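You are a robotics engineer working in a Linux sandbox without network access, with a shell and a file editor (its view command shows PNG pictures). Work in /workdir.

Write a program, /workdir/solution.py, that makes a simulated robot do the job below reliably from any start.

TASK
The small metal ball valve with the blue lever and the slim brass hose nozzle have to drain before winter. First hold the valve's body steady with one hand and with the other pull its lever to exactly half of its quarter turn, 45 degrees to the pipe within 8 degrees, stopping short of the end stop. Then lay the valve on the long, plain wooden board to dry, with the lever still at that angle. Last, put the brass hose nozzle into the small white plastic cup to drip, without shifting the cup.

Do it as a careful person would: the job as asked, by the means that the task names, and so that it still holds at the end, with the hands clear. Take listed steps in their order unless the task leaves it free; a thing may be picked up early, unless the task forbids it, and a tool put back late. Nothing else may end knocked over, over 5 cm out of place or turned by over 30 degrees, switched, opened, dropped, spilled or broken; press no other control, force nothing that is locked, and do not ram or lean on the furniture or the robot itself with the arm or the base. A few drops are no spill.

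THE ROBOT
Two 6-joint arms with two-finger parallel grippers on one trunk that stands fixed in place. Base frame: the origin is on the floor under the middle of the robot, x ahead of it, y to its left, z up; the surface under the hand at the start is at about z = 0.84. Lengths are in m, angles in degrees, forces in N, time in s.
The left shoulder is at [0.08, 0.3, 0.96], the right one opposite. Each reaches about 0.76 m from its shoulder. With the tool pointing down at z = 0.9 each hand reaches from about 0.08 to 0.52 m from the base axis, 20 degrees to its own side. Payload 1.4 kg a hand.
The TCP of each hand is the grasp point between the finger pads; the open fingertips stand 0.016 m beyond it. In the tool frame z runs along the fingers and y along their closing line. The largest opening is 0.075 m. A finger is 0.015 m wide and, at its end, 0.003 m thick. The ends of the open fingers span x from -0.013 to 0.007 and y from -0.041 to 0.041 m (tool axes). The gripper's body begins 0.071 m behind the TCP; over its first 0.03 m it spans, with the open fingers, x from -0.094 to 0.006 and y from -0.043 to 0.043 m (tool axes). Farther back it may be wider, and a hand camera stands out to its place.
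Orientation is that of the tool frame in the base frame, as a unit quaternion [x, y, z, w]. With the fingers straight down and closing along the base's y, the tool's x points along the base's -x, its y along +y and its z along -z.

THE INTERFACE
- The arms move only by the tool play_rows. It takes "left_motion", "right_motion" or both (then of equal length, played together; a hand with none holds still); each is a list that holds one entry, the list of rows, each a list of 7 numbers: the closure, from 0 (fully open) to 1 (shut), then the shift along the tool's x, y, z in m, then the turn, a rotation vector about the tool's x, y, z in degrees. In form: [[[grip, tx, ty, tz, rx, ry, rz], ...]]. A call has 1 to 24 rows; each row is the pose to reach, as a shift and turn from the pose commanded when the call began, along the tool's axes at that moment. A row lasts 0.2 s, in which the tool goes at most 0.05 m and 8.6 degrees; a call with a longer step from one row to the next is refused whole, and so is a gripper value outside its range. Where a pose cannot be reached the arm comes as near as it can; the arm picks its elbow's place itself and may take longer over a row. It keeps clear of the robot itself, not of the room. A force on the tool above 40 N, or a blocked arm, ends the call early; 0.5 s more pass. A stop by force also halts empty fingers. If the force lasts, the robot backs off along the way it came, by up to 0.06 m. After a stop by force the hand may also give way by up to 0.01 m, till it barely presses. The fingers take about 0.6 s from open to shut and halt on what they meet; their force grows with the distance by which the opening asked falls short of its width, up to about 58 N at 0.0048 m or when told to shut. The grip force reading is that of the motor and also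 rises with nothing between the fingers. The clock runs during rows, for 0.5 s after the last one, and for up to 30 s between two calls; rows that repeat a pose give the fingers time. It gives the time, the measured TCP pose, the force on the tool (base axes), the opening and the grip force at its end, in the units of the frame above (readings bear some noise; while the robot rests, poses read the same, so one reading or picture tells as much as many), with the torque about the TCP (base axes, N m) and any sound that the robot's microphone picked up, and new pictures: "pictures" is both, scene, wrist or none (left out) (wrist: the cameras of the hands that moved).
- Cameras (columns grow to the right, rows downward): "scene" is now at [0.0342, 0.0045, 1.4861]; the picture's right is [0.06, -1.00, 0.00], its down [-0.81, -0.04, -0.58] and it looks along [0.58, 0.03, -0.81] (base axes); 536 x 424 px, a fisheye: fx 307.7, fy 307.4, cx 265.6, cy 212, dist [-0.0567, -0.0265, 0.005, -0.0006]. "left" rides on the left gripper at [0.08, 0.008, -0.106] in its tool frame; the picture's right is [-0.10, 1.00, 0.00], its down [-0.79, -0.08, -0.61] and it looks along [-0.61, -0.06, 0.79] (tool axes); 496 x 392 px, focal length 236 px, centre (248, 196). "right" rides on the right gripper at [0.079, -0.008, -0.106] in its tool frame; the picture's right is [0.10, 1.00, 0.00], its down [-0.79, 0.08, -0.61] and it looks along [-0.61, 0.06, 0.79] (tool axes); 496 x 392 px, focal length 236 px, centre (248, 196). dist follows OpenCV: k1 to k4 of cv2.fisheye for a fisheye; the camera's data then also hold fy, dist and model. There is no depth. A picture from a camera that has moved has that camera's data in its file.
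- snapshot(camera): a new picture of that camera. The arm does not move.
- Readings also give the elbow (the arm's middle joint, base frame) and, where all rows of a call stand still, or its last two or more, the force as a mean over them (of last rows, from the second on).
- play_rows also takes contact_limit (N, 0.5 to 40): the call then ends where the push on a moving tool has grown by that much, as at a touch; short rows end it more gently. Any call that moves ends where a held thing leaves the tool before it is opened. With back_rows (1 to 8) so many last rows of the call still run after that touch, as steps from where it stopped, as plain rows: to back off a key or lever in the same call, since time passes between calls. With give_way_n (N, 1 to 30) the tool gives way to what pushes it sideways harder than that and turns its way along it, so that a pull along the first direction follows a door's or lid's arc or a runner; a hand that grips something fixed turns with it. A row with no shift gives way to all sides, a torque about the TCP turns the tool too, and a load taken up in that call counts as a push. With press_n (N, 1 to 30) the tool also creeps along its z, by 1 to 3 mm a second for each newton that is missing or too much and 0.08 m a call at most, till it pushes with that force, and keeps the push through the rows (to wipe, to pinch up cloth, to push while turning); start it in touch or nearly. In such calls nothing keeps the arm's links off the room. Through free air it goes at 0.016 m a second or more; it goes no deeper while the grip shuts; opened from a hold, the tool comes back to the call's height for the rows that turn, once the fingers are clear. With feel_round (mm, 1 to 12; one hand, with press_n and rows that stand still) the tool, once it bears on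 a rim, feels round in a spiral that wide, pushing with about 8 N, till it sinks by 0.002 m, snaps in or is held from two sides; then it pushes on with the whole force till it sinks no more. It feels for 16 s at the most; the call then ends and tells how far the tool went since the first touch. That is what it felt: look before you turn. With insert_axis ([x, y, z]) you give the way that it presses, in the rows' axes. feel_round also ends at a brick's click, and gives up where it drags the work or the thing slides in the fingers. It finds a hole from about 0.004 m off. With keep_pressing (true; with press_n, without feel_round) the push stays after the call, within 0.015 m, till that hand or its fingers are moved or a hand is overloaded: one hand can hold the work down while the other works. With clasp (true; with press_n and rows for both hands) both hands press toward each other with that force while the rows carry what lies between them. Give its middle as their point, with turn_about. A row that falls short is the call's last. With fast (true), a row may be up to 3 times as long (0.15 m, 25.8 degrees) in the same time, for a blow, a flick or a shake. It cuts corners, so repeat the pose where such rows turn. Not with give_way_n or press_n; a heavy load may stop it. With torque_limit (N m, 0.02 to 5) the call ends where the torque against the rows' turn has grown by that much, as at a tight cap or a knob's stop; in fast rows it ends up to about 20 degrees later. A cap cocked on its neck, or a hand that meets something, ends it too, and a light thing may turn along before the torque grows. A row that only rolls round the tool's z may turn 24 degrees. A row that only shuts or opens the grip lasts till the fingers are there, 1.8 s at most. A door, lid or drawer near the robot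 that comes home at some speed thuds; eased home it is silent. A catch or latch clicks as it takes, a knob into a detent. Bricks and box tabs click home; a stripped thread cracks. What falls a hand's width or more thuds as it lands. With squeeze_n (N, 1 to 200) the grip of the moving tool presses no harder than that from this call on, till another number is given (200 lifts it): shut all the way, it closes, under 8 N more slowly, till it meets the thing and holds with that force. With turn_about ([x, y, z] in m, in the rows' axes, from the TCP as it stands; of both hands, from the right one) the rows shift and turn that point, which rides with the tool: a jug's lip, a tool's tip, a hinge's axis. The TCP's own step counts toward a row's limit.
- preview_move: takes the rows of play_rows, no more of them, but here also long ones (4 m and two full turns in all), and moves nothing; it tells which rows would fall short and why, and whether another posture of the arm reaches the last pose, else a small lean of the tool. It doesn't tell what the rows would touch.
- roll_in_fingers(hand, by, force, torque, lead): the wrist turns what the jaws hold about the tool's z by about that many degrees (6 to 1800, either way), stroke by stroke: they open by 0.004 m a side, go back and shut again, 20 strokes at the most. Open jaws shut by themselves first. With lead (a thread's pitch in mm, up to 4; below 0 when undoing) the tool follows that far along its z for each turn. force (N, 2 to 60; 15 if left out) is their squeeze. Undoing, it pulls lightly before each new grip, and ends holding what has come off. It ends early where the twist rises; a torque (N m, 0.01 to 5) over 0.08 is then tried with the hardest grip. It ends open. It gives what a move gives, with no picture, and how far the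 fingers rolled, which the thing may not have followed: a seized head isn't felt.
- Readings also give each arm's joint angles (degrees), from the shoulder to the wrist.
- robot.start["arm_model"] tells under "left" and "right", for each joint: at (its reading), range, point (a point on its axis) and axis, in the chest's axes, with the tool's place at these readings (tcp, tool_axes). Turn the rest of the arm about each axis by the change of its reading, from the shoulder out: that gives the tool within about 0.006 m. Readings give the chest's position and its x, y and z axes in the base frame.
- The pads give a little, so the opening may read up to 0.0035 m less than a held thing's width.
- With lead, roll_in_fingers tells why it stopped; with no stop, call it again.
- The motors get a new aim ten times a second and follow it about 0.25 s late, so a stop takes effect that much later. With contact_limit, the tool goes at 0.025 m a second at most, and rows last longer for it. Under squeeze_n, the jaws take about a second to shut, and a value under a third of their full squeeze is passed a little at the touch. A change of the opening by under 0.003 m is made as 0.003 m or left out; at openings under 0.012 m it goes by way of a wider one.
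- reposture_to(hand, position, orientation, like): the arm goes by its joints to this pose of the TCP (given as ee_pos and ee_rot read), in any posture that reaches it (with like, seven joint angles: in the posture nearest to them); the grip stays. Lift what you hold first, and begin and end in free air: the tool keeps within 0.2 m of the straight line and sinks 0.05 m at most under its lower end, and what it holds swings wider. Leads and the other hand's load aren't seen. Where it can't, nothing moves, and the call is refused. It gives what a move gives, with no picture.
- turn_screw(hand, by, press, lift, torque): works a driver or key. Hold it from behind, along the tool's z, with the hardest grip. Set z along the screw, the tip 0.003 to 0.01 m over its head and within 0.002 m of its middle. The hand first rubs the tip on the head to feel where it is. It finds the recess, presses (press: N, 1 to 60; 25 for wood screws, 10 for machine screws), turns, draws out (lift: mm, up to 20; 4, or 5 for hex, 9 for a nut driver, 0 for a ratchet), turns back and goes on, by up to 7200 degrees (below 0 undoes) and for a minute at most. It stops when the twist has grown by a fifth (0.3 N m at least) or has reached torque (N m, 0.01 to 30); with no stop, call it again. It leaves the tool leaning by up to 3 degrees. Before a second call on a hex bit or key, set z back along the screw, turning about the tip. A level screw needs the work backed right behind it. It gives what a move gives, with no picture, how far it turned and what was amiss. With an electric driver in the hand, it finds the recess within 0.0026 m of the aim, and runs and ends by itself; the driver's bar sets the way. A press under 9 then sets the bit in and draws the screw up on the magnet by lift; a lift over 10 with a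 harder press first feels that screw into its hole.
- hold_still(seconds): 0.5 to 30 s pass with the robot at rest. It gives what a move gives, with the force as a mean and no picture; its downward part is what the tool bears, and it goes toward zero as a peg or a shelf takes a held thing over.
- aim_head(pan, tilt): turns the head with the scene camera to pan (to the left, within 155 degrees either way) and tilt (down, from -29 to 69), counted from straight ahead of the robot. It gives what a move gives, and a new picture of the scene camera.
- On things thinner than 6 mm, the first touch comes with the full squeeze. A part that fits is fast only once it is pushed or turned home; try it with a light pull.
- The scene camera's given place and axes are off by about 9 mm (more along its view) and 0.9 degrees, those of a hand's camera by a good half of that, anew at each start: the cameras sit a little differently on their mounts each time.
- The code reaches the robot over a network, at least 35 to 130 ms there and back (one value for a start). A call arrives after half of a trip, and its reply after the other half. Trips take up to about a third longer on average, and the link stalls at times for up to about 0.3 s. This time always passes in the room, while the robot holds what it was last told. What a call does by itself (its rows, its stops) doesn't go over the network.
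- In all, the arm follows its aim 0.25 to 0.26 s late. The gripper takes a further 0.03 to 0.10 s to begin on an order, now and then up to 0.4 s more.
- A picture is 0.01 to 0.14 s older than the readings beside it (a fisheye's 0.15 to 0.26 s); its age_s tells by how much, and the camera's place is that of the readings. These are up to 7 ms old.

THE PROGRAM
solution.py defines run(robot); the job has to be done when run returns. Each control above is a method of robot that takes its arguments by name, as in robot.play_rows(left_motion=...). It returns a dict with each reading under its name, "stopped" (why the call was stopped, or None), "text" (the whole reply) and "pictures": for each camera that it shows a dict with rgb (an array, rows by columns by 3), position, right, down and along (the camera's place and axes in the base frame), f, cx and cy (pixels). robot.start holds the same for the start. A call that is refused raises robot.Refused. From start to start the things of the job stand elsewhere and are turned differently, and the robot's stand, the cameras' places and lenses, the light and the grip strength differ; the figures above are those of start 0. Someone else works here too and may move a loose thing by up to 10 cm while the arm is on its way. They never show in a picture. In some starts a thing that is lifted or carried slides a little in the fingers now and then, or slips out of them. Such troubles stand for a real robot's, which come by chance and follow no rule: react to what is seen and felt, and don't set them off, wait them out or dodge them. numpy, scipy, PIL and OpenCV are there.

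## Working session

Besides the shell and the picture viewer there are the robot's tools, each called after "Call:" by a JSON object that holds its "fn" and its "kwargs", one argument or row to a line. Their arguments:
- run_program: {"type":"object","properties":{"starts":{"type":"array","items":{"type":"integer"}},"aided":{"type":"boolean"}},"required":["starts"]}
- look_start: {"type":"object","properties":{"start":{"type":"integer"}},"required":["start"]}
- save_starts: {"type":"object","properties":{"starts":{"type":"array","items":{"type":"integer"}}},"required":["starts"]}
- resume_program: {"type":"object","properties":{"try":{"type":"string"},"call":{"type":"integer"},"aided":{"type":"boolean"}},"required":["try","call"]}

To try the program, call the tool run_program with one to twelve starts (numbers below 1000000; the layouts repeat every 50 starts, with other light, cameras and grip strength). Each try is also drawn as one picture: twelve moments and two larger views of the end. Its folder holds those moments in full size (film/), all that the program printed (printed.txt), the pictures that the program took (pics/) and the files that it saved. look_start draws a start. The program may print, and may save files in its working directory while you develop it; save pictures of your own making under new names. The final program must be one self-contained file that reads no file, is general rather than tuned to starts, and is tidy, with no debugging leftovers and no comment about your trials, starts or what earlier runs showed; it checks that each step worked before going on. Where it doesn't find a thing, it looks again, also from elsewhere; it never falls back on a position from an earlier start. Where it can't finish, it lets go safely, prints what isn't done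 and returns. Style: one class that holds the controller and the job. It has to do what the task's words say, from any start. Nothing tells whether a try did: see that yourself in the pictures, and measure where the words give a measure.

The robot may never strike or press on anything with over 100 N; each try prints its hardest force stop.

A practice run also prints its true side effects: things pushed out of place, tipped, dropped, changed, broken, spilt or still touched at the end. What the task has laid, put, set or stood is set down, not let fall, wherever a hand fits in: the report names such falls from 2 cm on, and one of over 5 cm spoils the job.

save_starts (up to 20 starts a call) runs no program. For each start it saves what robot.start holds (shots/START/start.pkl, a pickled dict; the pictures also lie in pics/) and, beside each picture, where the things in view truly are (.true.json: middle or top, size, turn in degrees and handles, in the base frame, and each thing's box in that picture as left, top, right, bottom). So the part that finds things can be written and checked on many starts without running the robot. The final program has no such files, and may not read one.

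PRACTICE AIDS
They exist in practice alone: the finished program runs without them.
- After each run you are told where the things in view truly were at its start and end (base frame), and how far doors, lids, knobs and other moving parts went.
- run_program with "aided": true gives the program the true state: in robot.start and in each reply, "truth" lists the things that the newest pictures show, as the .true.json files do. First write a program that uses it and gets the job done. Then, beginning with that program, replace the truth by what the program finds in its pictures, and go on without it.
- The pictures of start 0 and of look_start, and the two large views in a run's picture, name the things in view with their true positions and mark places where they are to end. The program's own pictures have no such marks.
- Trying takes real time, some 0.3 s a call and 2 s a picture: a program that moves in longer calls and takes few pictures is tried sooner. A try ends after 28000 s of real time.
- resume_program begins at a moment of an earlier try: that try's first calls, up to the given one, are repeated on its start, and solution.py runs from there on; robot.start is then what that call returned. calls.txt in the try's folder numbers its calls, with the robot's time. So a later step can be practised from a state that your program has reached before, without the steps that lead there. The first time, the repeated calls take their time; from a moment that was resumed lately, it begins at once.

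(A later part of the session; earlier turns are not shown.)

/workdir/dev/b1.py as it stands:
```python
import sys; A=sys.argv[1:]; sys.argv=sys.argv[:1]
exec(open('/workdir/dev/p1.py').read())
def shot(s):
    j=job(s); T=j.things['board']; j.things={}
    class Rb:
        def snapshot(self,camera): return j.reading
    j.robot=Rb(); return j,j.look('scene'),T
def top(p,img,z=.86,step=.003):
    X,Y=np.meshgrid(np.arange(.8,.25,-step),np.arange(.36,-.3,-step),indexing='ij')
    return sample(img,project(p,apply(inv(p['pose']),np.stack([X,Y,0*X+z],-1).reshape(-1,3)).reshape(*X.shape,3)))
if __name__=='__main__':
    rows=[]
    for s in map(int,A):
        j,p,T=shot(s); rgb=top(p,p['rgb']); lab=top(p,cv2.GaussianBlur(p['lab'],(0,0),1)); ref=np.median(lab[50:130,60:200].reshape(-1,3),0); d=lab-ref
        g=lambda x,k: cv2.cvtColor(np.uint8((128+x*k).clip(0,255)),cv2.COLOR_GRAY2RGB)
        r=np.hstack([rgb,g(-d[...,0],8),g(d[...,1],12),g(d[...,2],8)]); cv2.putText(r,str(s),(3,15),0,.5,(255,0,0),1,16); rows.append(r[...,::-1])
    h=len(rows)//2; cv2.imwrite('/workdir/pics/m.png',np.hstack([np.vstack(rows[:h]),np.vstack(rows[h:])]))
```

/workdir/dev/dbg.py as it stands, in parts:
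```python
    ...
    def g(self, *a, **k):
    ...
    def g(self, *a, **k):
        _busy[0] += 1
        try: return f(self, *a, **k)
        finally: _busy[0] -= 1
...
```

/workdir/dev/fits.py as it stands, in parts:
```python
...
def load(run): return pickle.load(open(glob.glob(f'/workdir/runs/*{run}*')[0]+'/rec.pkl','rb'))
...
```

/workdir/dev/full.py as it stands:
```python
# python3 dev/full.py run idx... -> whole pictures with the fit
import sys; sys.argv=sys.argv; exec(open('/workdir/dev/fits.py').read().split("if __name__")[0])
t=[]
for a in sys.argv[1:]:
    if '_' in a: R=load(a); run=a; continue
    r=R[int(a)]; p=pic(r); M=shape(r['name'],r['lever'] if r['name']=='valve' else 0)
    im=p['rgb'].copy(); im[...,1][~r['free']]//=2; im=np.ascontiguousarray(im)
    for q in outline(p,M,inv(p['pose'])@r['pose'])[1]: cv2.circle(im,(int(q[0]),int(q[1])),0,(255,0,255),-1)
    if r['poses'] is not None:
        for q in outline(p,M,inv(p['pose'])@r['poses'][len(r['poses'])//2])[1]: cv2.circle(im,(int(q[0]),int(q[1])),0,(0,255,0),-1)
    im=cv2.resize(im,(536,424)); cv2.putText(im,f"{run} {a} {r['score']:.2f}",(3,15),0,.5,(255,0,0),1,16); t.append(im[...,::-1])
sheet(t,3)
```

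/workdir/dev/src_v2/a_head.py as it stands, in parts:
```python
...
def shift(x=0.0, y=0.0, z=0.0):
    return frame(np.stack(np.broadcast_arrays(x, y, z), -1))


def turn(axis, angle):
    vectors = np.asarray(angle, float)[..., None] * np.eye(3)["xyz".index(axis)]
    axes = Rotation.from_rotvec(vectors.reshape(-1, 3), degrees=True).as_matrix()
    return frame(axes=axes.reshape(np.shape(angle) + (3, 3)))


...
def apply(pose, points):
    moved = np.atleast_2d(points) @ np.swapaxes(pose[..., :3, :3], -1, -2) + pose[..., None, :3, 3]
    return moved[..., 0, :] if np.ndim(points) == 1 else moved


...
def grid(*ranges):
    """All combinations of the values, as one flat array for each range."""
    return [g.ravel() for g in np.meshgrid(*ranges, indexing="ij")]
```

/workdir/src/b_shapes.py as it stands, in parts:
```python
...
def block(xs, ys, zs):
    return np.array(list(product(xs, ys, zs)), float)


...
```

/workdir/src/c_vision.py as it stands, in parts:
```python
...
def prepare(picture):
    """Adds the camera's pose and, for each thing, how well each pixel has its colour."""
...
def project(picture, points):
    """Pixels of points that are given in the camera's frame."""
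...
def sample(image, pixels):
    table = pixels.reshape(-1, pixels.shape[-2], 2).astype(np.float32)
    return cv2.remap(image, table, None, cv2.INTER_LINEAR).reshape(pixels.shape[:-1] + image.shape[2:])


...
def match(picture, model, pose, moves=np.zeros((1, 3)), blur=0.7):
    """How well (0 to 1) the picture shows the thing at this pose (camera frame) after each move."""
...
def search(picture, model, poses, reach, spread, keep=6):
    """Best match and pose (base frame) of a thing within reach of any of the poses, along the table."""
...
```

Call:
{"fn": "run_program", "kwargs": {
  "starts": [4,7,8,10,13,22],
  "aided": true
}}

```text
start 4: the program ran to its end; ended at 910 s after 449 calls; force stops 0; side effects: spare ball valve on the floor; spare ball valve was dropped, not set down; picture: runs/026_start4/film.png
truly, at the start (base frame, m): ball valve middle [0.545, -0.069, 0.862], turned 50.0 degrees; ball valve lever middle [0.555, -0.057, 0.888], turned to 0.0 degrees (shut 90.0, open 0.0); oak shelf board middle [0.428, 0.065, 0.85], turned -172.0 degrees; hose nozzle middle [0.738, -0.109, 0.882], turned -158.0 degrees; mixing cup middle [0.62, 0.061, 0.873], turned -25.0 degrees; chore list middle [0.485, -0.38, 0.84], its own corners [[0.534, -0.306, 0.84], [0.424, -0.315, 0.84], [0.436, -0.455, 0.84], [0.546, -0.445, 0.84]], 100% lying open; tin of paste wax middle [0.68, -0.36, 0.853], turned 90.0 degrees; sanding block middle [0.69, -0.2, 0.855], turned 90.0 degrees; wheel cloth middle [0.627, -0.547, 0.843], its own corners [[0.696, -0.622, 0.844], [0.699, -0.483, 0.843], [0.561, -0.475, 0.845], [0.558, -0.614, 0.843]], 100% lying open
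truly, at the end (base frame, m): ball valve middle [0.552, 0.442, 0.018], turned -9.0 degrees; oak shelf board middle [0.428, 0.065, 0.85], turned -172.0 degrees; hose nozzle middle [0.738, -0.109, 0.882], turned -158.0 degrees; mixing cup middle [0.62, 0.061, 0.873], turned -25.0 degrees; chore list middle [0.485, -0.38, 0.84], its own corners [[0.534, -0.306, 0.84], [0.424, -0.315, 0.84], [0.436, -0.455, 0.84], [0.546, -0.445, 0.84]], 100% lying open; trailer hubcap middle [0.39, -0.65, 0.853], turned -90.0 degrees; tin of paste wax middle [0.68, -0.36, 0.853], turned 90.0 degrees; wheel cloth middle [0.627, -0.547, 0.843], its own corners [[0.696, -0.622, 0.844], [0.699, -0.483, 0.843], [0.561, -0.475, 0.845], [0.558, -0.614, 0.843]], 100% lying open; sanding block middle [0.69, -0.2, 0.855], turned 90.0 degrees
truly, parts that move: ball valve lever turns from 90 (shut) to 0 (open) degrees: 0 at the start, 0 to 47.7 on the way, 38.9 at the end; spray bottle trigger turns from 0 (shut) to 20 (open) degrees: -0 at the start, -0 to -0 on the way, -0 at the end
Not done: setting the lever and laying the valve on the board; putting the nozzle into the cup (the valve is not where it was).

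start 7: the program ran to its end; ended at 604 s after 214 calls; force stops 0; side effects: none; picture: runs/026_start7/film.png
truly, at the start (base frame, m): ball valve middle [0.59, -0.078, 0.862], turned -145.0 degrees; ball valve lever middle [0.578, -0.087, 0.888], turned to 0.0 degrees (shut 90.0, open 0.0); oak shelf board middle [0.442, 0.145, 0.85], turned 94.0 degrees; hose nozzle middle [0.577, 0.022, 0.882], turned 159.0 degrees; mixing cup middle [0.572, 0.205, 0.873], turned -4.0 degrees; chore list middle [0.585, -0.28, 0.84], its own corners [[0.634, -0.206, 0.84], [0.524, -0.215, 0.84], [0.536, -0.355, 0.84], [0.646, -0.345, 0.84]], 100% lying open; trailer hubcap middle [0.49, -0.55, 0.853], turned -90.0 degrees; wheel cloth middle [0.727, -0.447, 0.843], its own corners [[0.796, -0.522, 0.844], [0.799, -0.383, 0.843], [0.661, -0.375, 0.845], [0.658, -0.514, 0.843]], 100% lying open; tin of paste wax middle [0.78, -0.26, 0.853], turned 90.0 degrees; waxing brush middle [0.741, 0.107, 0.882], turned 90.0 degrees; sanding block middle [0.79, -0.1, 0.855], turned 90.0 degrees
truly, at the end (base frame, m): ball valve middle [0.454, 0.128, 0.882], turned 63.0 degrees; ball valve lever middle [0.468, 0.133, 0.908], turned to 44.1 degrees (shut 90.0, open 0.0); oak shelf board middle [0.442, 0.145, 0.85], turned 94.0 degrees; hose nozzle middle [0.577, 0.022, 0.882], turned 159.0 degrees; mixing cup middle [0.572, 0.205, 0.873], turned -4.0 degrees; trailer hubcap middle [0.49, -0.55, 0.853], turned -90.0 degrees; chore list middle [0.585, -0.28, 0.84], its own corners [[0.634, -0.206, 0.84], [0.524, -0.215, 0.84], [0.536, -0.355, 0.84], [0.646, -0.345, 0.84]], 100% lying open; wheel cloth middle [0.727, -0.447, 0.843], its own corners [[0.796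, -0.522, 0.844], [0.799, -0.383, 0.843], [0.661, -0.375, 0.845], [0.658, -0.514, 0.843]], 100% lying open
truly, parts that move: ball valve lever turns from 90 (shut) to 0 (open) degrees: 0 at the start, 0 to 44.1 on the way, 44.1 at the end
Not done: setting the lever and laying the valve on the board; putting the nozzle into the cup (the valve is not where it was).

start 8: the program ran to its end; ended at 890 s after 408 calls; force stops 0; side effects: none; picture: runs/026_start8/film.png
truly, at the start (base frame, m): ball valve middle [0.655, -0.067, 0.862], turned -112.0 degrees; ball valve lever middle [0.65, -0.081, 0.888], turned to 0.0 degrees (shut 90.0, open 0.0); oak shelf board middle [0.475, 0.099, 0.85], turned 98.0 degrees; hose nozzle middle [0.63, 0.136, 0.882], turned -107.0 degrees; mixing cup middle [0.623, 0.046, 0.873], turned 150.0 degrees; chore list middle [0.585, -0.28, 0.84], its own corners [[0.634, -0.206, 0.84], [0.524, -0.215, 0.84], [0.536, -0.355, 0.84], [0.646, -0.345, 0.84]], 100% lying open; trailer hubcap middle [0.49, -0.55, 0.853], turned -90.0 degrees; wheel cloth middle [0.727, -0.447, 0.843], its own corners [[0.796, -0.522, 0.844], [0.799, -0.383, 0.843], [0.661, -0.375, 0.845], [0.658, -0.514, 0.843]], 100% lying open; tin of paste wax middle [0.78, -0.26, 0.853], turned 90.0 degrees; sanding block middle [0.79, -0.1, 0.855], turned 90.0 degrees
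truly, at the end (base frame, m): ball valve middle [0.467, 0.07, 0.882], turned 83.0 degrees; ball valve lever middle [0.479, 0.079, 0.908], turned to 48.1 degrees (shut 90.0, open 0.0); oak shelf board middle [0.475, 0.099, 0.85], turned 97.0 degrees; hose nozzle middle [0.63, 0.136, 0.882], turned -107.0 degrees; mixing cup middle [0.623, 0.046, 0.873], turned 150.0 degrees; chore list middle [0.585, -0.28, 0.84], its own corners [[0.634, -0.206, 0.84], [0.524, -0.215, 0.84], [0.536, -0.355, 0.84], [0.646, -0.345, 0.84]], 100% lying open; sanding block middle [0.79, -0.1, 0.855], turned 90.0 degrees; waxing brush middle [0.813, 0.107, 0.882], turned 90.0 degrees; tin of paste wax middle [0.78, -0.26, 0.853], turned 90.0 degrees
truly, parts that move: ball valve lever turns from 90 (shut) to 0 (open) degrees: 0 at the start, 0 to 48.1 on the way, 48.1 at the end; spray bottle trigger turns from 0 (shut) to 20 (open) degrees: -0 at the start, -0 to -0 on the way, -0 at the end
Not done: setting the lever and laying the valve on the board; putting the nozzle into the cup (nothing is there to bear the valve).

start 10: the program ran to its end; ended at 588 s after 260 calls; force stops 0; side effects: none; picture: runs/026_start10/film.png
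truly, at the start (base frame, m): ball valve middle [0.528, -0.04, 0.862], turned 81.0 degrees; ball valve lever middle [0.53, -0.025, 0.888], turned to 0.0 degrees (shut 90.0, open 0.0); oak shelf board middle [0.453, 0.141, 0.85], turned -71.0 degrees; hose nozzle middle [0.702, 0.117, 0.882], turned -81.0 degrees; mixing cup middle [0.621, 0.075, 0.873], turned -77.0 degrees; chore list middle [0.585, -0.23, 0.84], its own corners [[0.634, -0.156, 0.84], [0.524, -0.165, 0.84], [0.536, -0.305, 0.84], [0.646, -0.295, 0.84]], 100% lying open; trailer hubcap middle [0.49, -0.5, 0.853], turned -90.0 degrees; wheel cloth middle [0.727, -0.397, 0.843], its own corners [[0.796, -0.472, 0.844], [0.799, -0.333, 0.843], [0.661, -0.325, 0.845], [0.658, -0.464, 0.843]], 100% lying open; tin of paste wax middle [0.78, -0.21, 0.853], turned 90.0 degrees; waxing brush middle [0.77, 0.116, 0.882], turned 90.0 degrees
truly, at the end (base frame, m): ball valve middle [0.458, 0.142, 0.882], turned 54.0 degrees; ball valve lever middle [0.473, 0.143, 0.908], turned to 50.0 degrees (shut 90.0, open 0.0); oak shelf board middle [0.453, 0.141, 0.85], turned -71.0 degrees; hose nozzle middle [0.702, 0.117, 0.882], turned -81.0 degrees; mixing cup middle [0.621, 0.075, 0.873], turned -77.0 degrees; trailer hubcap middle [0.49, -0.5, 0.853], turned -90.0 degrees; chore list middle [0.585, -0.23, 0.84], its own corners [[0.634, -0.156, 0.84], [0.524, -0.165, 0.84], [0.536, -0.305, 0.84], [0.646, -0.295, 0.84]], 100% lying open; wheel cloth middle [0.727, -0.397, 0.843], its own corners [[0.796, -0.472, 0.844], [0.799, -0.333, 0.843], [0.661, -0.325, 0.845], [0.658, -0.464, 0.843]], 100% lying open
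truly, parts that move: ball valve lever turns from 90 (shut) to 0 (open) degrees: 0 at the start, 0 to 50 on the way, 50 at the end; spray bottle trigger turns from 0 (shut) to 20 (open) degrees: -0 at the start, -0 to -0 on the way, -0 at the end
Not done: setting the lever and laying the valve on the board; putting the nozzle into the cup (the hand does not get to the valve).

start 13: the program ran to its end; ended at 912 s after 405 calls; force stops 0; side effects: none; picture: runs/026_start13/film.png
truly, at the start (base frame, m): ball valve middle [0.678, 0.009, 0.862], turned -97.0 degrees; ball valve lever middle [0.676, -0.006, 0.888], turned to 0.0 degrees (shut 90.0, open 0.0); oak shelf board middle [0.464, 0.101, 0.85], turned 136.0 degrees; hose nozzle middle [0.713, 0.083, 0.882], turned 90.0 degrees; mixing cup middle [0.7, 0.194, 0.873], turned -16.0 degrees; chore list middle [0.585, -0.28, 0.84], its own corners [[0.634, -0.206, 0.84], [0.524, -0.215, 0.84], [0.536, -0.355, 0.84], [0.646, -0.345, 0.84]], 100% lying open; trailer hubcap middle [0.49, -0.55, 0.853], turned -90.0 degrees; wheel cloth middle [0.727, -0.447, 0.843], its own corners [[0.796, -0.522, 0.844], [0.799, -0.383, 0.843], [0.661, -0.375, 0.845], [0.658, -0.514, 0.843]], 100% lying open; tin of paste wax middle [0.78, -0.26, 0.853], turned 90.0 degrees; sanding block middle [0.79, -0.1, 0.855], turned 90.0 degrees
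truly, at the end (base frame, m): ball valve middle [0.478, 0.101, 0.882], turned -3.0 degrees; ball valve lever middle [0.487, 0.089, 0.908], turned to 49.0 degrees (shut 90.0, open 0.0); oak shelf board middle [0.464, 0.101, 0.85], turned 136.0 degrees; hose nozzle middle [0.713, 0.083, 0.882], turned 90.0 degrees; mixing cup middle [0.7, 0.194, 0.873], turned -16.0 degrees; chore list middle [0.585, -0.28, 0.84], its own corners [[0.634, -0.206, 0.84], [0.524, -0.215, 0.84], [0.536, -0.355, 0.84], [0.646, -0.345, 0.84]], 100% lying open; sanding block middle [0.79, -0.1, 0.855], turned 90.0 degrees; waxing brush middle [0.847, 0.107, 0.882], turned 90.0 degrees
truly, parts that move: ball valve lever turns from 90 (shut) to 0 (open) degrees: 0 at the start, 0 to 49.1 on the way, 49 at the end; spray bottle trigger turns from 0 (shut) to 20 (open) degrees: -0 at the start, -0 to -0 on the way, -0 at the end
Not done: setting the lever and laying the valve on the board; putting the nozzle into the cup (the left arm does not get where it should).

start 22: the program ran to its end; ended at 809 s after 390 calls; force stops 0; side effects: none; picture: runs/026_start22/film.png
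truly, at the start (base frame, m): ball valve middle [0.645, -0.135, 0.862], turned -68.0 degrees; ball valve lever middle [0.651, -0.149, 0.888], turned to 0.0 degrees (shut 90.0, open 0.0); oak shelf board middle [0.494, 0.078, 0.85], turned 27.0 degrees; hose nozzle middle [0.617, -0.055, 0.882], turned -70.0 degrees; mixing cup middle [0.698, 0.0, 0.873], turned -149.0 degrees; chore list middle [0.585, -0.33, 0.84], its own corners [[0.634, -0.256, 0.84], [0.524, -0.265, 0.84], [0.536, -0.405, 0.84], [0.646, -0.395, 0.84]], 100% lying open; trailer hubcap middle [0.49, -0.6, 0.853], turned -90.0 degrees; tin of paste wax middle [0.78, -0.31, 0.853], turned 90.0 degrees; wheel cloth middle [0.727, -0.497, 0.843], its own corners [[0.796, -0.572, 0.844], [0.799, -0.433, 0.843], [0.661, -0.425, 0.845], [0.658, -0.564, 0.843]], 100% lying open; sanding block middle [0.79, -0.15, 0.855], turned 90.0 degrees
truly, at the end (base frame, m): ball valve middle [0.504, 0.085, 0.882], turned 28.0 degrees; ball valve lever middle [0.518, 0.081, 0.908], turned to 45.1 degrees (shut 90.0, open 0.0); oak shelf board middle [0.494, 0.078, 0.85], turned 27.0 degrees; hose nozzle middle [0.617, -0.055, 0.882], turned -70.0 degrees; mixing cup middle [0.698, 0.0, 0.873], turned -149.0 degrees; sanding block middle [0.79, -0.15, 0.855], turned 90.0 degrees; waxing brush middle [0.853, 0.057, 0.882], turned 90.0 degrees; chore list middle [0.585, -0.33, 0.84], its own corners [[0.634, -0.256, 0.84], [0.524, -0.265, 0.84], [0.536, -0.405, 0.84], [0.646, -0.395, 0.84]], 100% lying open
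truly, parts that move: ball valve lever turns from 90 (shut) to 0 (open) degrees: 0 at the start, 0 to 45.2 on the way, 45.1 at the end
Not done: setting the lever and laying the valve on the board; putting the nozzle into the cup (nothing is there to bear the valve).
```

```bash
cd /workdir; cat > dev/sum.py <<'E'
# python3 dev/sum.py 020 -> one block per try
import sys,glob,re,ast,numpy as np
for pat in sys.argv[1:]:
  for d in sorted(glob.glob(f'/workdir/runs/{pat}*')):
    L=open(d+'/log.txt').read().split('\n'); T={}; T0={}; ev=[]; low=None; sc={}; cur='ball valve'; before='?'
    def add(e):
        if not ev or ev[-1]!=e: ev.append(e)
    for i,l in enumerate(L):
        s=l.strip(); m=re.match(r'TRUE (.*?) ([\(\-\d].*)',s)
        if m:
            n=m[1]; v=ast.literal_eval(m[2]); T[n]=v; T0.setdefault(n,v)
        elif s.startswith('> lower'): low=1
        elif s.startswith('grip') and low: low=None; add('rel(%s)'%before)
        elif s.startswith('!'): low=None; add('\n   !%d '%(i+1)+re.sub(r'drain_\w+/|RuntimeError|[()\']','',s[2:])[:100]+'\n  ')
        elif s.startswith('~'): add('~'+re.sub(r'; short.*|\(1 is.*','',re.sub(r'.*\(row \d+: ','',s))[:28])
        elif s.startswith('lever'): add('L%s/%s'%(s.split()[1],T.get('ball valve lever')))
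        elif s.startswith('> take'): g=s.split(); add('take:%s,%s,%s,%s,%s'%(g[2][1],g[3][0],g[4],g[5],g[6])); cur='ball valve' if 'valve' in g[2] else 'hose nozzle'
        elif s.startswith('hold'): g=re.findall(r'-?[\d.]+',s); add('h[%s %s %s|%s w%.0f]'%(g[0],g[1],g[2],g[4],float(g[6])*1000))
        elif s.startswith('> nudge'): add('NUDGE')
        elif s.startswith('> repost'): add('HOP')
        if low and s.startswith('.'):
            v=T.get(cur); before='z%s t%s'%(v[0][2],v[2]) if v else '?'
    cup=np.hypot(*(np.array(T['mixing cup'][0])-T0['mixing cup'][0])[:2])*1000 if 'mixing cup' in T else -1
    P=open(d+'/printed.txt').read().strip()
    print(d.split('/')[-1],P[:8],'cup %.0f'%cup); print('  ',' '.join(ev)[:1500])
E
python3 dev/sum.py 026
```

```text
026_start10 Not done cup 0
   take:v,r,c0.00,o75,D 
   !33 pick/take: the valve is not where it was
   take:v,r,c0.00,o75,D h[-32 0 19|40 w26] ~~ STOP stopped in row 7 (rig 
   !73 set_lever/travel: the valve slipped
   take:v,r,c0.01,o75,D h[-30 6 15|40 w26] ~~ STOP stopped in row 1 (rig 
   !114 set_lever/travel: the valve slipped
   take:v,r,c0.15,o75,D h[-28 0 21|37 w26] L1/0.0 L40/41.6 L46/50.0 h[-28 0 21|40 w26] rel(z0.883 t2) 
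   !236 lay_valve: the valve is not on the board
   take:v,r,c0.00,o75,D 
   !263 pick/take: the valve is not where it was
   take:v,r,c0.14,o75,D h[-29 -1 23|30 w26] L45/50.0 HOP 
   !335 lay_valve/travel: the right arm does not get where it should
   rel(z0.884 t5) take:v,r,c0.00,o75,D 
   !384 pick/take: the valve is not where it was
   take:v,r,c0.14,o75,D 
   !422 pick/take: the hand does not get to the valve
  
026_start13 Not done cup 0
   take:v,r,c15.21,o75,- ~the arm is stretched h[44 0 18|51 w26] h[45 1 17|57 w26] rel(z0.864 t5) take:v,r,c0.52,o75,D h[-30 0 17|21 w26] L2/0.0 L42/44.5 h[-30 0 17|27 w26] rel(z0.883 t3) 
   !174 lay_valve: the valve is not on the board
   take:v,r,c0.00,o75,D ~~ STOP stopped in row 7 (rig 
   !215 pick/take: the valve slipped
   take:v,r,c0.12,o75,D h[-29 0 19|28 w26] L40/44.5 L47/49.0 HOP 
   !306 lay_valve/travel: the right arm does not get where it should
   ~the arm would meet the other HOP ~the arm would meet the other HOP 
   !322 survey/travel/reposture: Refusedit found no way there; nothing moved
   rel(z0.883 t3) take:v,r,c1.32,o75,D h[-39 -1 20|51 w26] L44/49.0 h[-33 -1 20|52 w26] rel(z0.883 t3) 
   !440 lay_valve: the valve is not on the board
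   take:v,r,c0.00,o75,D h[-36 0 22|40 w26] L47/49.0 HOP 
   !509 lay_valve/travel: the right arm does not get where it should
   rel(z0.883 t3) take:v,r,c0.00,o75,D h[-34 0 20|41 w26] L45/49.0 HOP 
   !600 lay_valve/travel: the right arm does not get where it should
   ~the arm would meet the other HOP ~the arm would meet the other HOP ~the arm would meet the other HOP 
   !620 survey/travel: the left arm does not get where it should
   rel(z0.883 t1)
026_start22 Not done cup 0
   NUDGE take:v,r,c3.12,o75,- h[31 1 19|45 w26] h[34 1 20|42 w26] rel(z0.863 t4) take:v,r,c0.42,o75,D 
   !106 pick/take: the valve is not where it was
   ~joint 4 at its end  take:v,r,c0.00,o75,D h[-31 0 20|40 w26] L0/0.0 L44/45.1 h[-32 -1 21|49 w26] rel(z0.883 t4) 
   !225 lay_valve: the valve is not on the board
   take:v,r,c8.57,o75,D h[-31 0 23|29 w26] L44/45.1 h[-25 0 20|33 w26] 
   !304 lay_valve/set_down/lower: nothing is there to bear the valve
   L43/45.1 h[-30 0 22|32 w26] 
   !363 lay_valve/set_down/lower: nothing is there to bear the valve
   rel(z0.883 t2) take:v,r,c8.18,o75,D h[-29 0 17|53 w26] L48/45.1 h[-30 0 18|57 w26] 
   !452 lay_valve/set_down/lower: nothing is there to bear the valve
   L45/45.1 h[-28 0 17|65 w26] 
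   !514 lay_valve/set_down/lower: nothing is there to bear the valve
   rel(z0.886 t10) take:v,r,c0.00,o75,D h[-32 0 16|39 w26] L44/45.1 HOP 
   !598 lay_valve/travel: the right arm does not get where it should
   ~the arm would meet the other L42/45.1 h[-36 0 16|43 w26] 
   !659 lay_valve/set_down/lower: nothing is there to bear the valve
   rel(z0.883 t3)
026_start4 Not done cup 0
   take:v,r,c0.00,o75,D h[-30 0 20|41 w26] L0/0.0 L44/44.6 h[-31 0 21|41 w26] rel(z0.883 t3) 
   !120 lay_valve: the valve is not on the board
   take:v,r,c0.00,o75,D h[-32 0 20|40 w26] L45/44.6 h[-35 0 21|39 w26] ~the arm is stretched 
   !204 lay_valve/set_down/lower: nothing is there to bear the valve
   rel(z0.883 t3) take:v,r,c0.00,o75,D h[-37 -1 22|55 w26] L57/44.6 L38/31.9 L36/37.3 L45/47.6 h[-36 -1 22|58 w26] 
   !365 lay_valve/set_down/lower: nothing is there to bear the valve
   ~the arm would meet the other L47/47.6 h[-32 0 22|55 w26] 
   !424 lay_valve/set_down/lower: nothing is there to bear the valve
   rel(z0.893 t20) take:v,r,c0.00,o75,D h[-30 0 17|40 w26] L46/47.6 h[-31 0 17|40 w26] ~the arm is stretched 
   !504 lay_valve/set_down/lower: nothing is there to bear the valve
   ~the arm would meet the other HOP ~the arm would meet the other HOP ~the arm would meet the other HOP 
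   !523 survey/travel: the left arm does not get where it should
   rel(z0.884 t5) take:v,r,c0.00,o75,D h[-35 -1 24|54 w26] L56/47.6 L39/37.6 L41/42.4 h[-39 -1 24|57 w26] ~~ heard: thud rel(z0.904 t15) 
   !672 lay_valve: the valve is not on the board
   
   !696 pick/find: the valve is not where it was
   ~joint 4 at its end 
026_start7 Not done cup 0
   take:v,r,c3.00,o75,- 
   !37 pick/take: the valve is not where it was
   take:v,r,c3.90,o75,- h[32 0 18|42 w26] h[31 0 18|42 w26] rel(z0.866 t8) take:v,r,c0.25,o75,D h[-29 0 19|32 w26] L-2/0.0 L42/44.1 h[-29 0 19|32 w26] ~the arm can't take that pose rel(z0.883 t4) 
   !206 lay_valve: the valve is not on the board
   
   !225 pick/find: the valve is not where it was
   
   !250 pick/find: the valve is not where it was
   
   !271 pick/find: the valve is not where it was
   
   !296 pick/find: the valve is not where it was
   
   !322 pick/find: the valve is not where it was
   
   !347 pick/find: the valve is not where it was
  
026_start8 Not done cup 0
   take:v,r,c3.48,o75,- 
   !46 pick/take: the hand does not get to the valve
   take:v,r,c4.37,o75,- h[39 0 17|51 w26] h[41 0 16|50 w26] rel(z0.863 t3) take:v,r,c0.48,o75,D 
   !140 pick/take: the fingers missed the valve
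   take:v,r,c1.18,o75,D h[-36 0 18|15 w26] L0/0.0 L41/44.2 h[-35 0 17|19 w26] rel(z0.884 t4) 
   !259 lay_valve: the valve is not on the board
   take:v,r,c0.00,o75,D h[-32 0 18|38 w26] L43/44.2 HOP ~the arm is stretched HOP 
   !329 lay_valve/travel: the right arm does not get where it should
   rel(z0.883 t3) take:v,r,c0.00,o75,D h[-31 -1 16|41 w26] L44/44.2 HOP 
   !419 lay_valve/travel: the right arm does not get where it should
   L42/44.2 h[-36 0 15|49 w26] 
   !474 lay_valve/set_down/lower: nothing is there to bear the valve
   rel(z0.883 t3) take:v,r,c0.00,o75,D h[-29 0 19|41 w26] L40/44.2 L44/48.1 HOP 
   !565 lay_valve/travel: the right arm does not get where it should
   L41/48.1 h[-24 1 19|51 w26] 
   !623 lay_valve/set_down/lower: nothing is there to bear the valve
   rel(z0.883 t3)
```

```bash
cd /workdir; sed -n '1,24p;96,150p' runs/026_start4/log.txt | grep -v "^ *\. " | cut -c1-170; sed -n '190,226p' runs/026_start7/log.txt | cut -c1-170
```

```text
   TRUE ball valve ([0.545, -0.069, 0.862], 50.0, 0)
   TRUE ball valve lever 0.0
   TRUE oak shelf board ([0.428, 0.065, 0.85], -172.0, 0)
   TRUE hose nozzle ([0.738, -0.109, 0.882], -158.0, 0)
   TRUE mixing cup ([0.62, 0.061, 0.873], -25.0, 0)
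travel l [400 220 1010|160 10 180] miss [0, 2, -5] clear 147 #1
travel l [400 170 1010|155 12 -180] miss [-2, 0, 4] clear 157 #3
travel l [330 360 1030|180 10 180] miss [5, -1, 0] clear 172 #5
travel r [400 -220 1010|-160 10 -180] miss [0, -2, -6] clear 147 #6
travel r [400 -170 1010|-155 12 180] miss [-4, -1, 5] clear 158 #8
travel r [400 -250 1010|180 15 180] miss [3, 5, -2] clear 150 #10
travel r [330 -360 1030|180 10 180] miss [1, -1, 2] clear 174 #12
mount [-1.7  2.8  3.9] [-1.2  1.6  4.9]
> drain_valve t=14 #12
  > survey board valve nozzle cup t=14 #12
    fit0 board 0.31 [432 51 841|8 0 0] d [2, -29, 1]
    fit1 valve 0.50 [550 -73 839|52 0 0] d [-40, 7, -1]
    fit2 nozzle 0.58 [745 -110 839|0 0 0] d [75, -111, -1]
    fit3 cup 0.69 [625 59 841|0 0 0] d [35, -21, 1]
    travel l [400 150 1080|155 25 -180] miss [-5, 0, 2] clear 205 #15
    travel l [330 360 1030|180 10 180] miss [6, 1, -1] clear 171 #17
    fit4 board 0.54 [437 68 841|8 -3 1] d [7, -12, 1]
  board[432 51 840|8 0 0] valve[550 -73 840|52 0 0] nozzle[745 -111 840|0 0 0] cup[625 59 840|0 0 0]
  > pick valve t=24 #17
           TRUE ball valve ([0.426, 0.053, 0.883], 9.0, 1)
           TRUE ball valve ([0.428, 0.055, 0.883], 9.0, 2)
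           TRUE ball valve ([0.431, 0.057, 0.883], 8.0, 3)
           TRUE ball valve ([0.43, 0.056, 0.883], 8.0, 4)
         TRUE ball valve ([0.431, 0.057, 0.882], 8.0, 0)
      grip r 0.0307
      grip r 0.0497
    > survey board valve t=100 #67
      travel r [330 -360 1030|180 10 180] miss [-2, 2, 0] clear 172 #68
      fit15 board 0.24 [365 -345 839|95 0 0] d [15, -25, -1]
      fit16 valve 0.54 [441 62 840|9 0 0] d [10, -19, 0]
      fit17 valve 0.39 [693 -8 860|92 0 103] d [39, -7, -1]
      travel l [400 150 1080|155 25 -180] miss [-1, 2, 4] clear 183 #71
      travel l [330 360 1030|180 10 180] miss [2, 1, -1] clear 171 #73
      fit18 board 0.33 [437 69 841|8 -2 2] d [7, -12, 1]
      travel r [400 -150 1080|-155 25 180] miss [-5, -1, 3] clear 212 #74
      travel r [330 -360 1030|180 10 180] miss [4, 0, 0] clear 153 #76
      fit19 board 0.64 [406 327 843|73 -2 -11] d [-26, 7, 2]
      fit20 board 0.26 [365 -348 840|96 0 0] d [15, -28, 0]
      fit21 board 0.23 [374 6 840|100 0 0] d [24, 6, 0]
    board[404 327 840|73 0 0] nozzle[739 -104 840|0 0 0] cup[620 65 840|0 0 0] valve[441 61 840|9 0 0]
    ! drain_valve/lay_valve: RuntimeError('the valve is not on the board')
> recover t=148 #80
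> drain_valve t=152 #81
  > survey board valve nozzle cup t=152 #81
    fit22 board 0.25 [372 -413 840|96 0 0] d [22, -13, 0]
    fit23 valve 0.54 [441 62 840|9 0 0] d [10, -18, 0]
    fit24 valve 0.39 [693 7 861|88 0 103] d [39, 6, 0]
    fit25 nozzle 0.57 [739 -105 840|0 0 0] d [69, -25, 0]
    fit26 nozzle 0.13 [755 75 856|165 82 -178] d [45, -17, 0]
    fit27 cup 0.67 [619 65 841|0 0 0] d [29, -15, 1]
    travel l [400 150 1080|155 25 -180] miss [-4, 0, 1] clear 180 #84
    travel l [330 360 1030|180 10 180] miss [5, 0, -1] clear 171 #86
    fit28 board 0.30 [437 68 840|8 -2 2] d [7, -13, 0]
    travel r [400 -150 1080|-155 25 180] miss [-2, 1, 1] clear 223 #87
    travel r [330 -360 1030|180 10 180] miss [4, 1, 1] clear 153 #89
    fit29 board 0.66 [409 332 840|73 -2 -12] d [-23, 12, 0]
    fit30 board 0.25 [366 -348 840|94 0 0] d [16, -28, 0]
    fit31 board 0.23 [373 6 840|100 0 0] d [23, 6, 0]
  board[407 332 840|73 0 0] nozzle[739 -105 840|0 0 0] cup[619 65 840|0 0 0] valve[441 62 840|9 0 0]
  > pick valve t=203 #93
    choose_grasp <valve right c0.00 o75 D [-31 0 21|-180 40 -180]>
    travel r [356 49 952|-171 40 -180] miss [-4, 1, 6] clear 65 #94
    fit32 valve 0.62 [430 62 863|8 2 0] d [-10, 0, 23]
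    = find [430 62 863|8 2 0]
    head_error [0.015, -0.007, 0.0] [431 62 840|8 0 0]
    choose_grasp <valve right c0.00 o75 D [-31 0 21|180 40 180]>
    > take <valve right c0.00 o75 D [-31 0 21|180 40 180]> t=211 #95
      travel r [369 54 914|-172 40 -180] miss [-1, 2, 1] clear 24 #96
      fit33 valve 0.54 [432 59 862|6 3 -2] d [2, -3, 22]
      head_error [0.013, -0.004, 0.0] [433 60 840|6 0 0]
      settle r [387 55 905|-172 37 -178] miss [1, -1, -1] clear 18 #99
        . [434.2, 117.6, 895.6]
           TRUE ball valve ([0.453, 0.127, 0.883], 63.0, 5)
      ~ right hand out of reach, approached as far as the arm can: row 1 (row 1: the arm can't take that pose from this posture; short by 0.0 m and 5.0 degree
         TRUE ball valve ([0.454, 0.129, 0.882], 63.0, 0)
      grip r 0.0308
      grip r 0.0498
         TRUE ball valve ([0.454, 0.128, 0.882], 63.0, 0)
    > survey board valve t=232 #119
      travel r [330 -360 1030|180 10 180] miss [4, -2, 2] clear 174 #120
      fit34 board 0.31 [704 -389 840|93 0 0] d [34, 11, 0]
      fit35 valve 0.52 [472 144 840|65 0 0] d [-38, -15, 0]
      fit36 valve 0.42 [459 152 861|63 0 103] d [-36, -15, 0]
      travel l [400 150 1080|155 25 -180] miss [-2, 3, -2] clear 175 #123
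      travel l [330 360 1030|180 10 180] miss [5, -1, -1] clear 172 #125
      fit37 board 0.41 [688 -442 842|93 -3 -1] d [18, -42, 2]
    board[704 -389 840|93 0 0] nozzle[582 33 840|0 0 0] cup[578 218 840|0 0 0] valve[472 144 840|65 0 0]
    ! drain_valve/lay_valve: RuntimeError('the valve is not on the board')
> recover t=259 #125
> drain_valve t=262 #126
  > survey board valve nozzle cup t=262 #126
    fit38 board 0.32 [704 -389 840|93 0 0] d [34, 11, 0]
    fit39 valve 0.52 [472 144 840|64 0 0] d [-38, -15, 0]
    fit40 valve 0.42 [459 151 861|63 0 103] d [-36, -16, 0]
    fit41 nozzle 0.71 [582 33 840|0 0 0] d [-8, 33, 0]
    fit42 nozzle 0.18 [462 182 856|75 82 -177] d [19, -18, 0]
    fit43 cup 0.71 [578 218 841|0 0 0] d [-12, -22, 1]
    travel l [400 150 1080|155 25 -180] miss [-7, 1, -1] clear 177 #129
    travel l [330 360 1030|180 10 180] miss [7, -3, 1] clear 173 #131
    fit44 board 0.40 [685 -439 843|93 -3 0] d [15, -39, 3]
  board[704 -389 840|93 0 0] nozzle[582 33 840|0 0 0] cup[578 218 840|0 0 0] valve[472 144 840|64 0 0]
  > pick valve t=286 #131
    choose_grasp <valve right c0.00 o75 D [-31 0 21|180 40 180]>
    travel r [434 67 952|-116 40 -180] miss [2, -3, 3] clear 61 #132
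    fit45 valve 0.23 [470 184 850|68 -1 3] d [0, 40, 10]
    fit46 valve 0.28 [467 183 850|64 3 1] d [-10, 43, -2]
    ! drain_valve/pick/find: RuntimeError('the valve is not where it was')
> recover t=292 #133
```

```bash
cd /workdir; python3 dev/full.py 026_start4 0 4 15 18 19 026_start7 34 37 45 026_start10 0
```

```text
(no output)
```

View /workdir/pics/m.png

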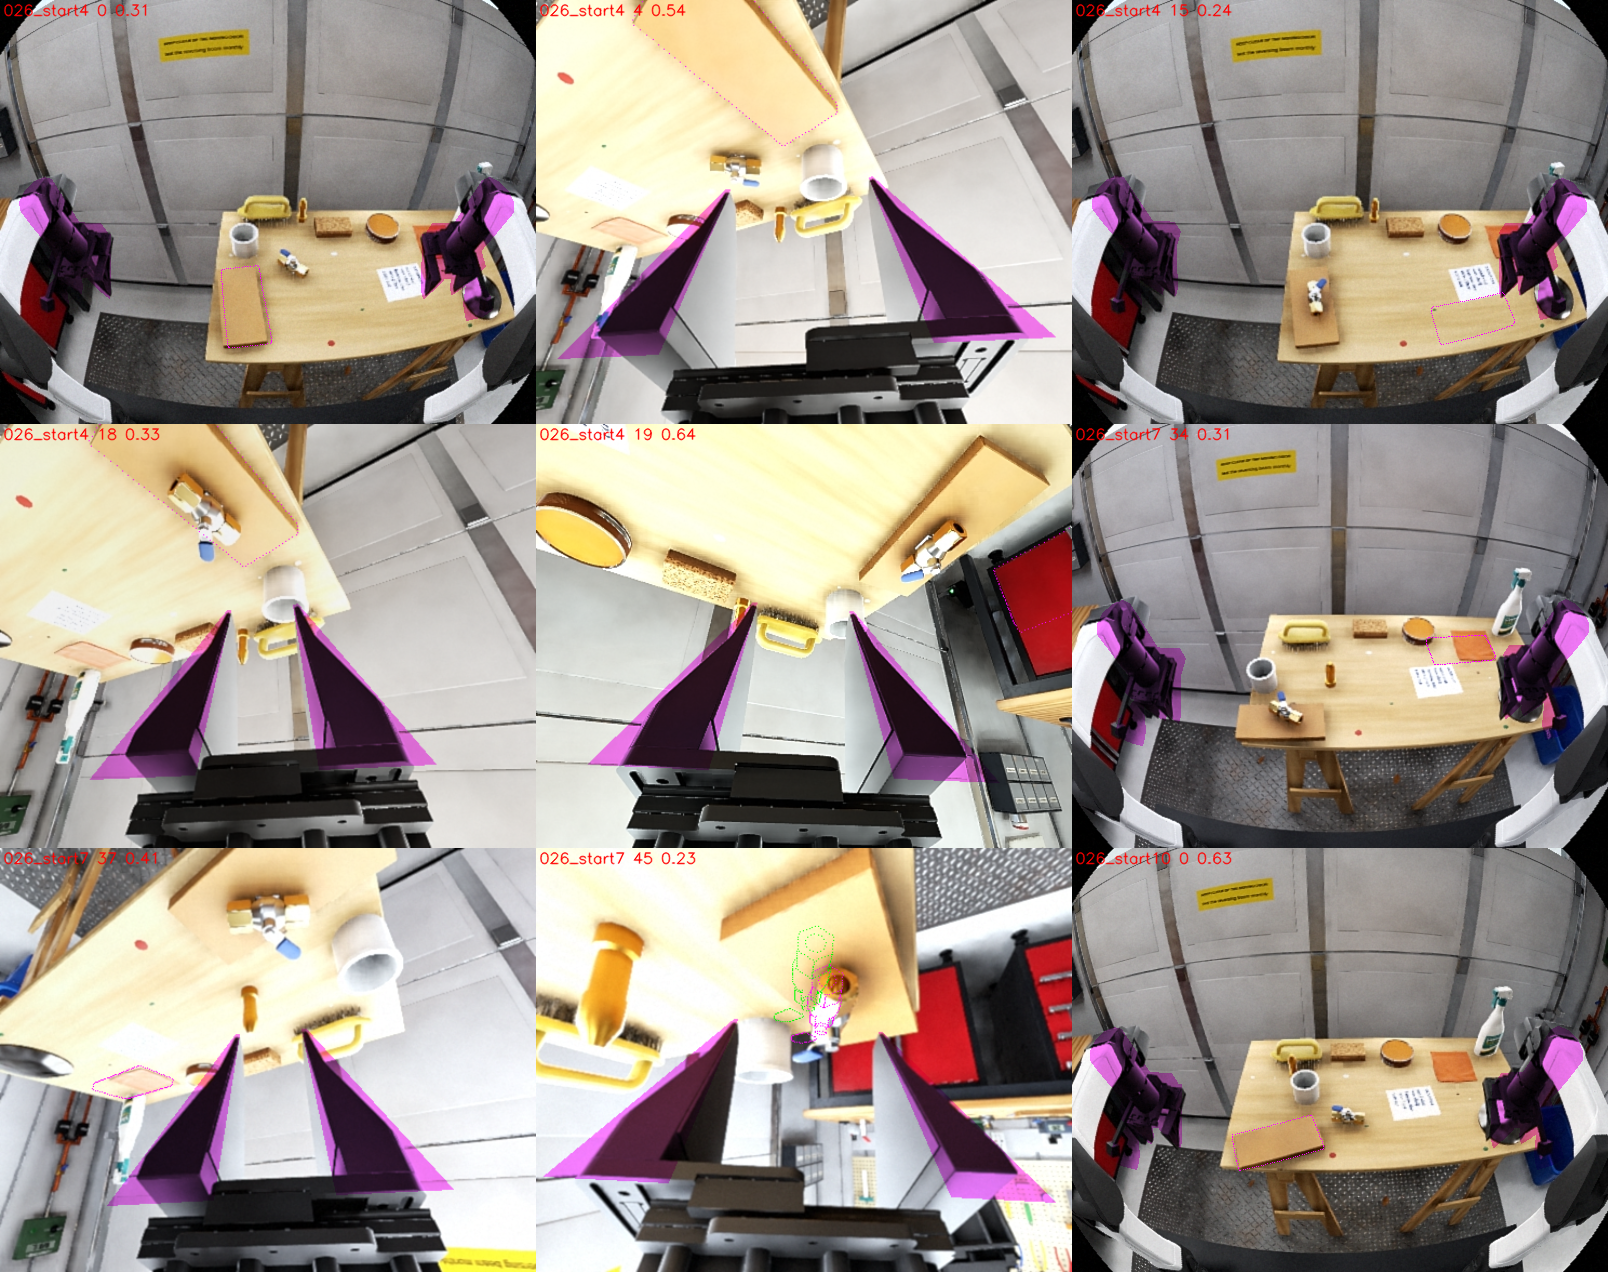

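```bash
cd /workdir; cat > dev/b5.py <<'E'
# data set of overview pictures with the true board
import sys,glob,pickle,re,ast; sys.argv=sys.argv[:1]
exec(open('/workdir/dev/b1.py').read().rsplit('if __name__',1)[0])
def runpics(cam='scene'):
    out=[]
    for d in sorted(glob.glob('/workdir/runs/0[2-9]*')):
        try: R=pickle.load(open(d+'/rec.pkl','rb')); L=open(d+'/log.txt').read()
        except Exception: continue
        m=re.search(r'TRUE oak shelf board (.*)',L)
        if not m: continue
        v=ast.literal_eval(m[1]); T=shift(*v[0][:2],.84)@turn('z',v[1]); last=None; n=0
        for k,r in enumerate(R):
            if r['where'] and r['where'][-1]=='survey' and ('dist' in r['pic'])==(cam=='scene') and r['pic']['rgb'] is not last:
                last=r['pic']['rgb']; n+=1
                if n in (1,3,6): 
                    p=prepare(r['pic']); p['pose']=r['pic']['pose']; p['free']=r['free'].astype(np.float32); out.append((d.split('/')[-1]+':%d'%k,p,T))
    return out
def shots(): return [(str(s),*shot(s)[1:]) for s in range(100)]
E
cat > /tmp/m1.py <<'E'
exec(open('/workdir/dev/b5.py').read())
for title,D in (('runs',runpics()),('shots',shots())):
    rows=[]
    for n,p,T in D:
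        im=np.log(cv2.GaussianBlur(np.float32(p['rgb']),(0,0),1)+5); V=inv(p['pose'])
        core=sample(im,project(p,apply(V@T,block(np.linspace(-.08,.08,9),(-.02,0,.02),(.02,)))))
        x,y=grid(np.arange(.4,.72,.015),np.arange(-.3,.15,.015)); t=sample(im,project(p,apply(V,np.stack([x,y,0*x+.84],1))))
        t=t[(t[:,0]-t[:,2]>.1)&(t[:,0]>4.7)]; f=lambda c: np.stack([c[...,0]-c[...,1],c[...,1]-c[...,2],c[...,1]],-1)
        a,b=np.median(f(core),0),np.median(f(t),0); rows.append([*(a-b),*b,np.percentile(f(t)[:,0],75)-b[0]])
    r=np.array(rows); print(title,len(r),'cols: dRG dGB dG | RG GB G | p75'); print(np.percentile(r,[0,3,10,50,90,100],axis=0).round(3))
    print([(D[k][0],r[k,:3].round(2).tolist()) for k in np.argsort(r[:,0])[:5]])
E
python3 /tmp/m1.py
```

```text
runs 36 cols: dRG dGB dG | RG GB G | p75
[[ 5.800e-02  7.800e-02 -3.150e-01  0.000e+00  1.950e-01  5.203e+00
   4.000e-03]
 [ 6.300e-02  8.700e-02 -2.890e-01  0.000e+00  1.950e-01  5.239e+00
   6.000e-03]
 [ 6.800e-02  9.700e-02 -2.760e-01  7.100e-02  2.010e-01  5.252e+00
   1.400e-02]
 [ 1.030e-01  1.230e-01 -1.520e-01  9.300e-02  2.550e-01  5.334e+00
   2.800e-02]
 [ 1.260e-01  1.490e-01 -8.600e-02  1.150e-01  3.190e-01  5.479e+00
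   6.600e-02]
 [ 1.450e-01  1.800e-01 -1.300e-02  1.180e-01  3.580e-01  5.559e+00
   9.200e-02]]
[('020_start0:0', [0.05999999865889549, 0.07999999821186066, -0.009999999776482582]), ('020_start0:18', [0.05999999865889549, 0.09000000357627869, -0.05000000074505806]), ('026_start13:0', [0.05999999865889549, 0.11999999731779099, -0.05999999865889549]), ('020_start5:11', [0.07000000029802322, 0.11999999731779099, -0.09000000357627869]), ('020_start5:0', [0.07000000029802322, 0.11999999731779099, -0.10000000149011612])]
shots 100 cols: dRG dGB dG | RG GB G | p75
[[-8.900e-02 -2.620e-01 -2.060e-01  6.000e-03  1.380e-01  5.167e+00
   1.600e-02]
 [-6.000e-03  5.000e-03 -1.600e-01  1.200e-02  1.500e-01  5.241e+00
   1.900e-02]
 [ 4.000e-03  2.100e-02 -1.230e-01  2.700e-02  1.650e-01  5.341e+00
   2.300e-02]
 [ 5.600e-02  6.300e-02 -5.400e-02  6.800e-02  2.140e-01  5.448e+00
   4.000e-02]
 [ 9.100e-02  1.150e-01 -0.000e+00  1.250e-01  2.950e-01  5.512e+00
   6.300e-02]
 [ 1.580e-01  1.700e-01  1.450e-01  1.720e-01  3.770e-01  5.550e+00
   9.600e-02]]
[('13', [-0.09000000357627869, -0.25999999046325684, 0.15000000596046448]), ('34', [-0.009999999776482582, -0.029999999329447746, 0.009999999776482582]), ('8', [-0.009999999776482582, 0.019999999552965164, 0.009999999776482582]), ('58', [-0.009999999776482582, 0.0, 0.009999999776482582]), ('45', [-0.0, 0.009999999776482582, 0.0])]
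```

```bash
cd /workdir; cat > /tmp/m2.py <<'E'
exec(open('/workdir/dev/b5.py').read())
D=runpics(); seen=set(); rows=[]
for n,p,T in D:
    key=n.split(':')[0][4:]
    if key in seen or n.endswith(':0') and key in('start4','start7'): continue
    seen.add(key)
    smooth=cv2.GaussianBlur(p['rgb'].astype(np.float32)/255,(0,0),.7); red,blue=smooth[...,0],smooth[...,2]
    w=(red-blue)/(red+blue+.04); w-=np.percentile(w[red>.25],25).clip(-.08,.08)
    t=np.median(w[(w>.07)&(red>.45)]); d=w-t
    c=np.minimum.reduce([d/.035-.6,(.3-d)/.07,red/.15-2]).clip(0,1)
    g=lambda x: cv2.cvtColor(np.uint8((x*255).clip(0,255)),cv2.COLOR_GRAY2RGB)
    r=np.hstack([top(p,p['rgb']),g(top(p,.3+d*3)),g(top(p,c))]); cv2.putText(r,n[4:]+' %.2f'%t,(3,15),0,.5,(255,0,0),1,16); rows.append(r[...,::-1])
rows=rows[:10]; h=len(rows)//2; cv2.imwrite('/workdir/pics/m.png',np.hstack([np.vstack(rows[:h]),np.vstack(rows[h:2*h])]))
E
python3 /tmp/m2.py
```

```text
(no output)
```

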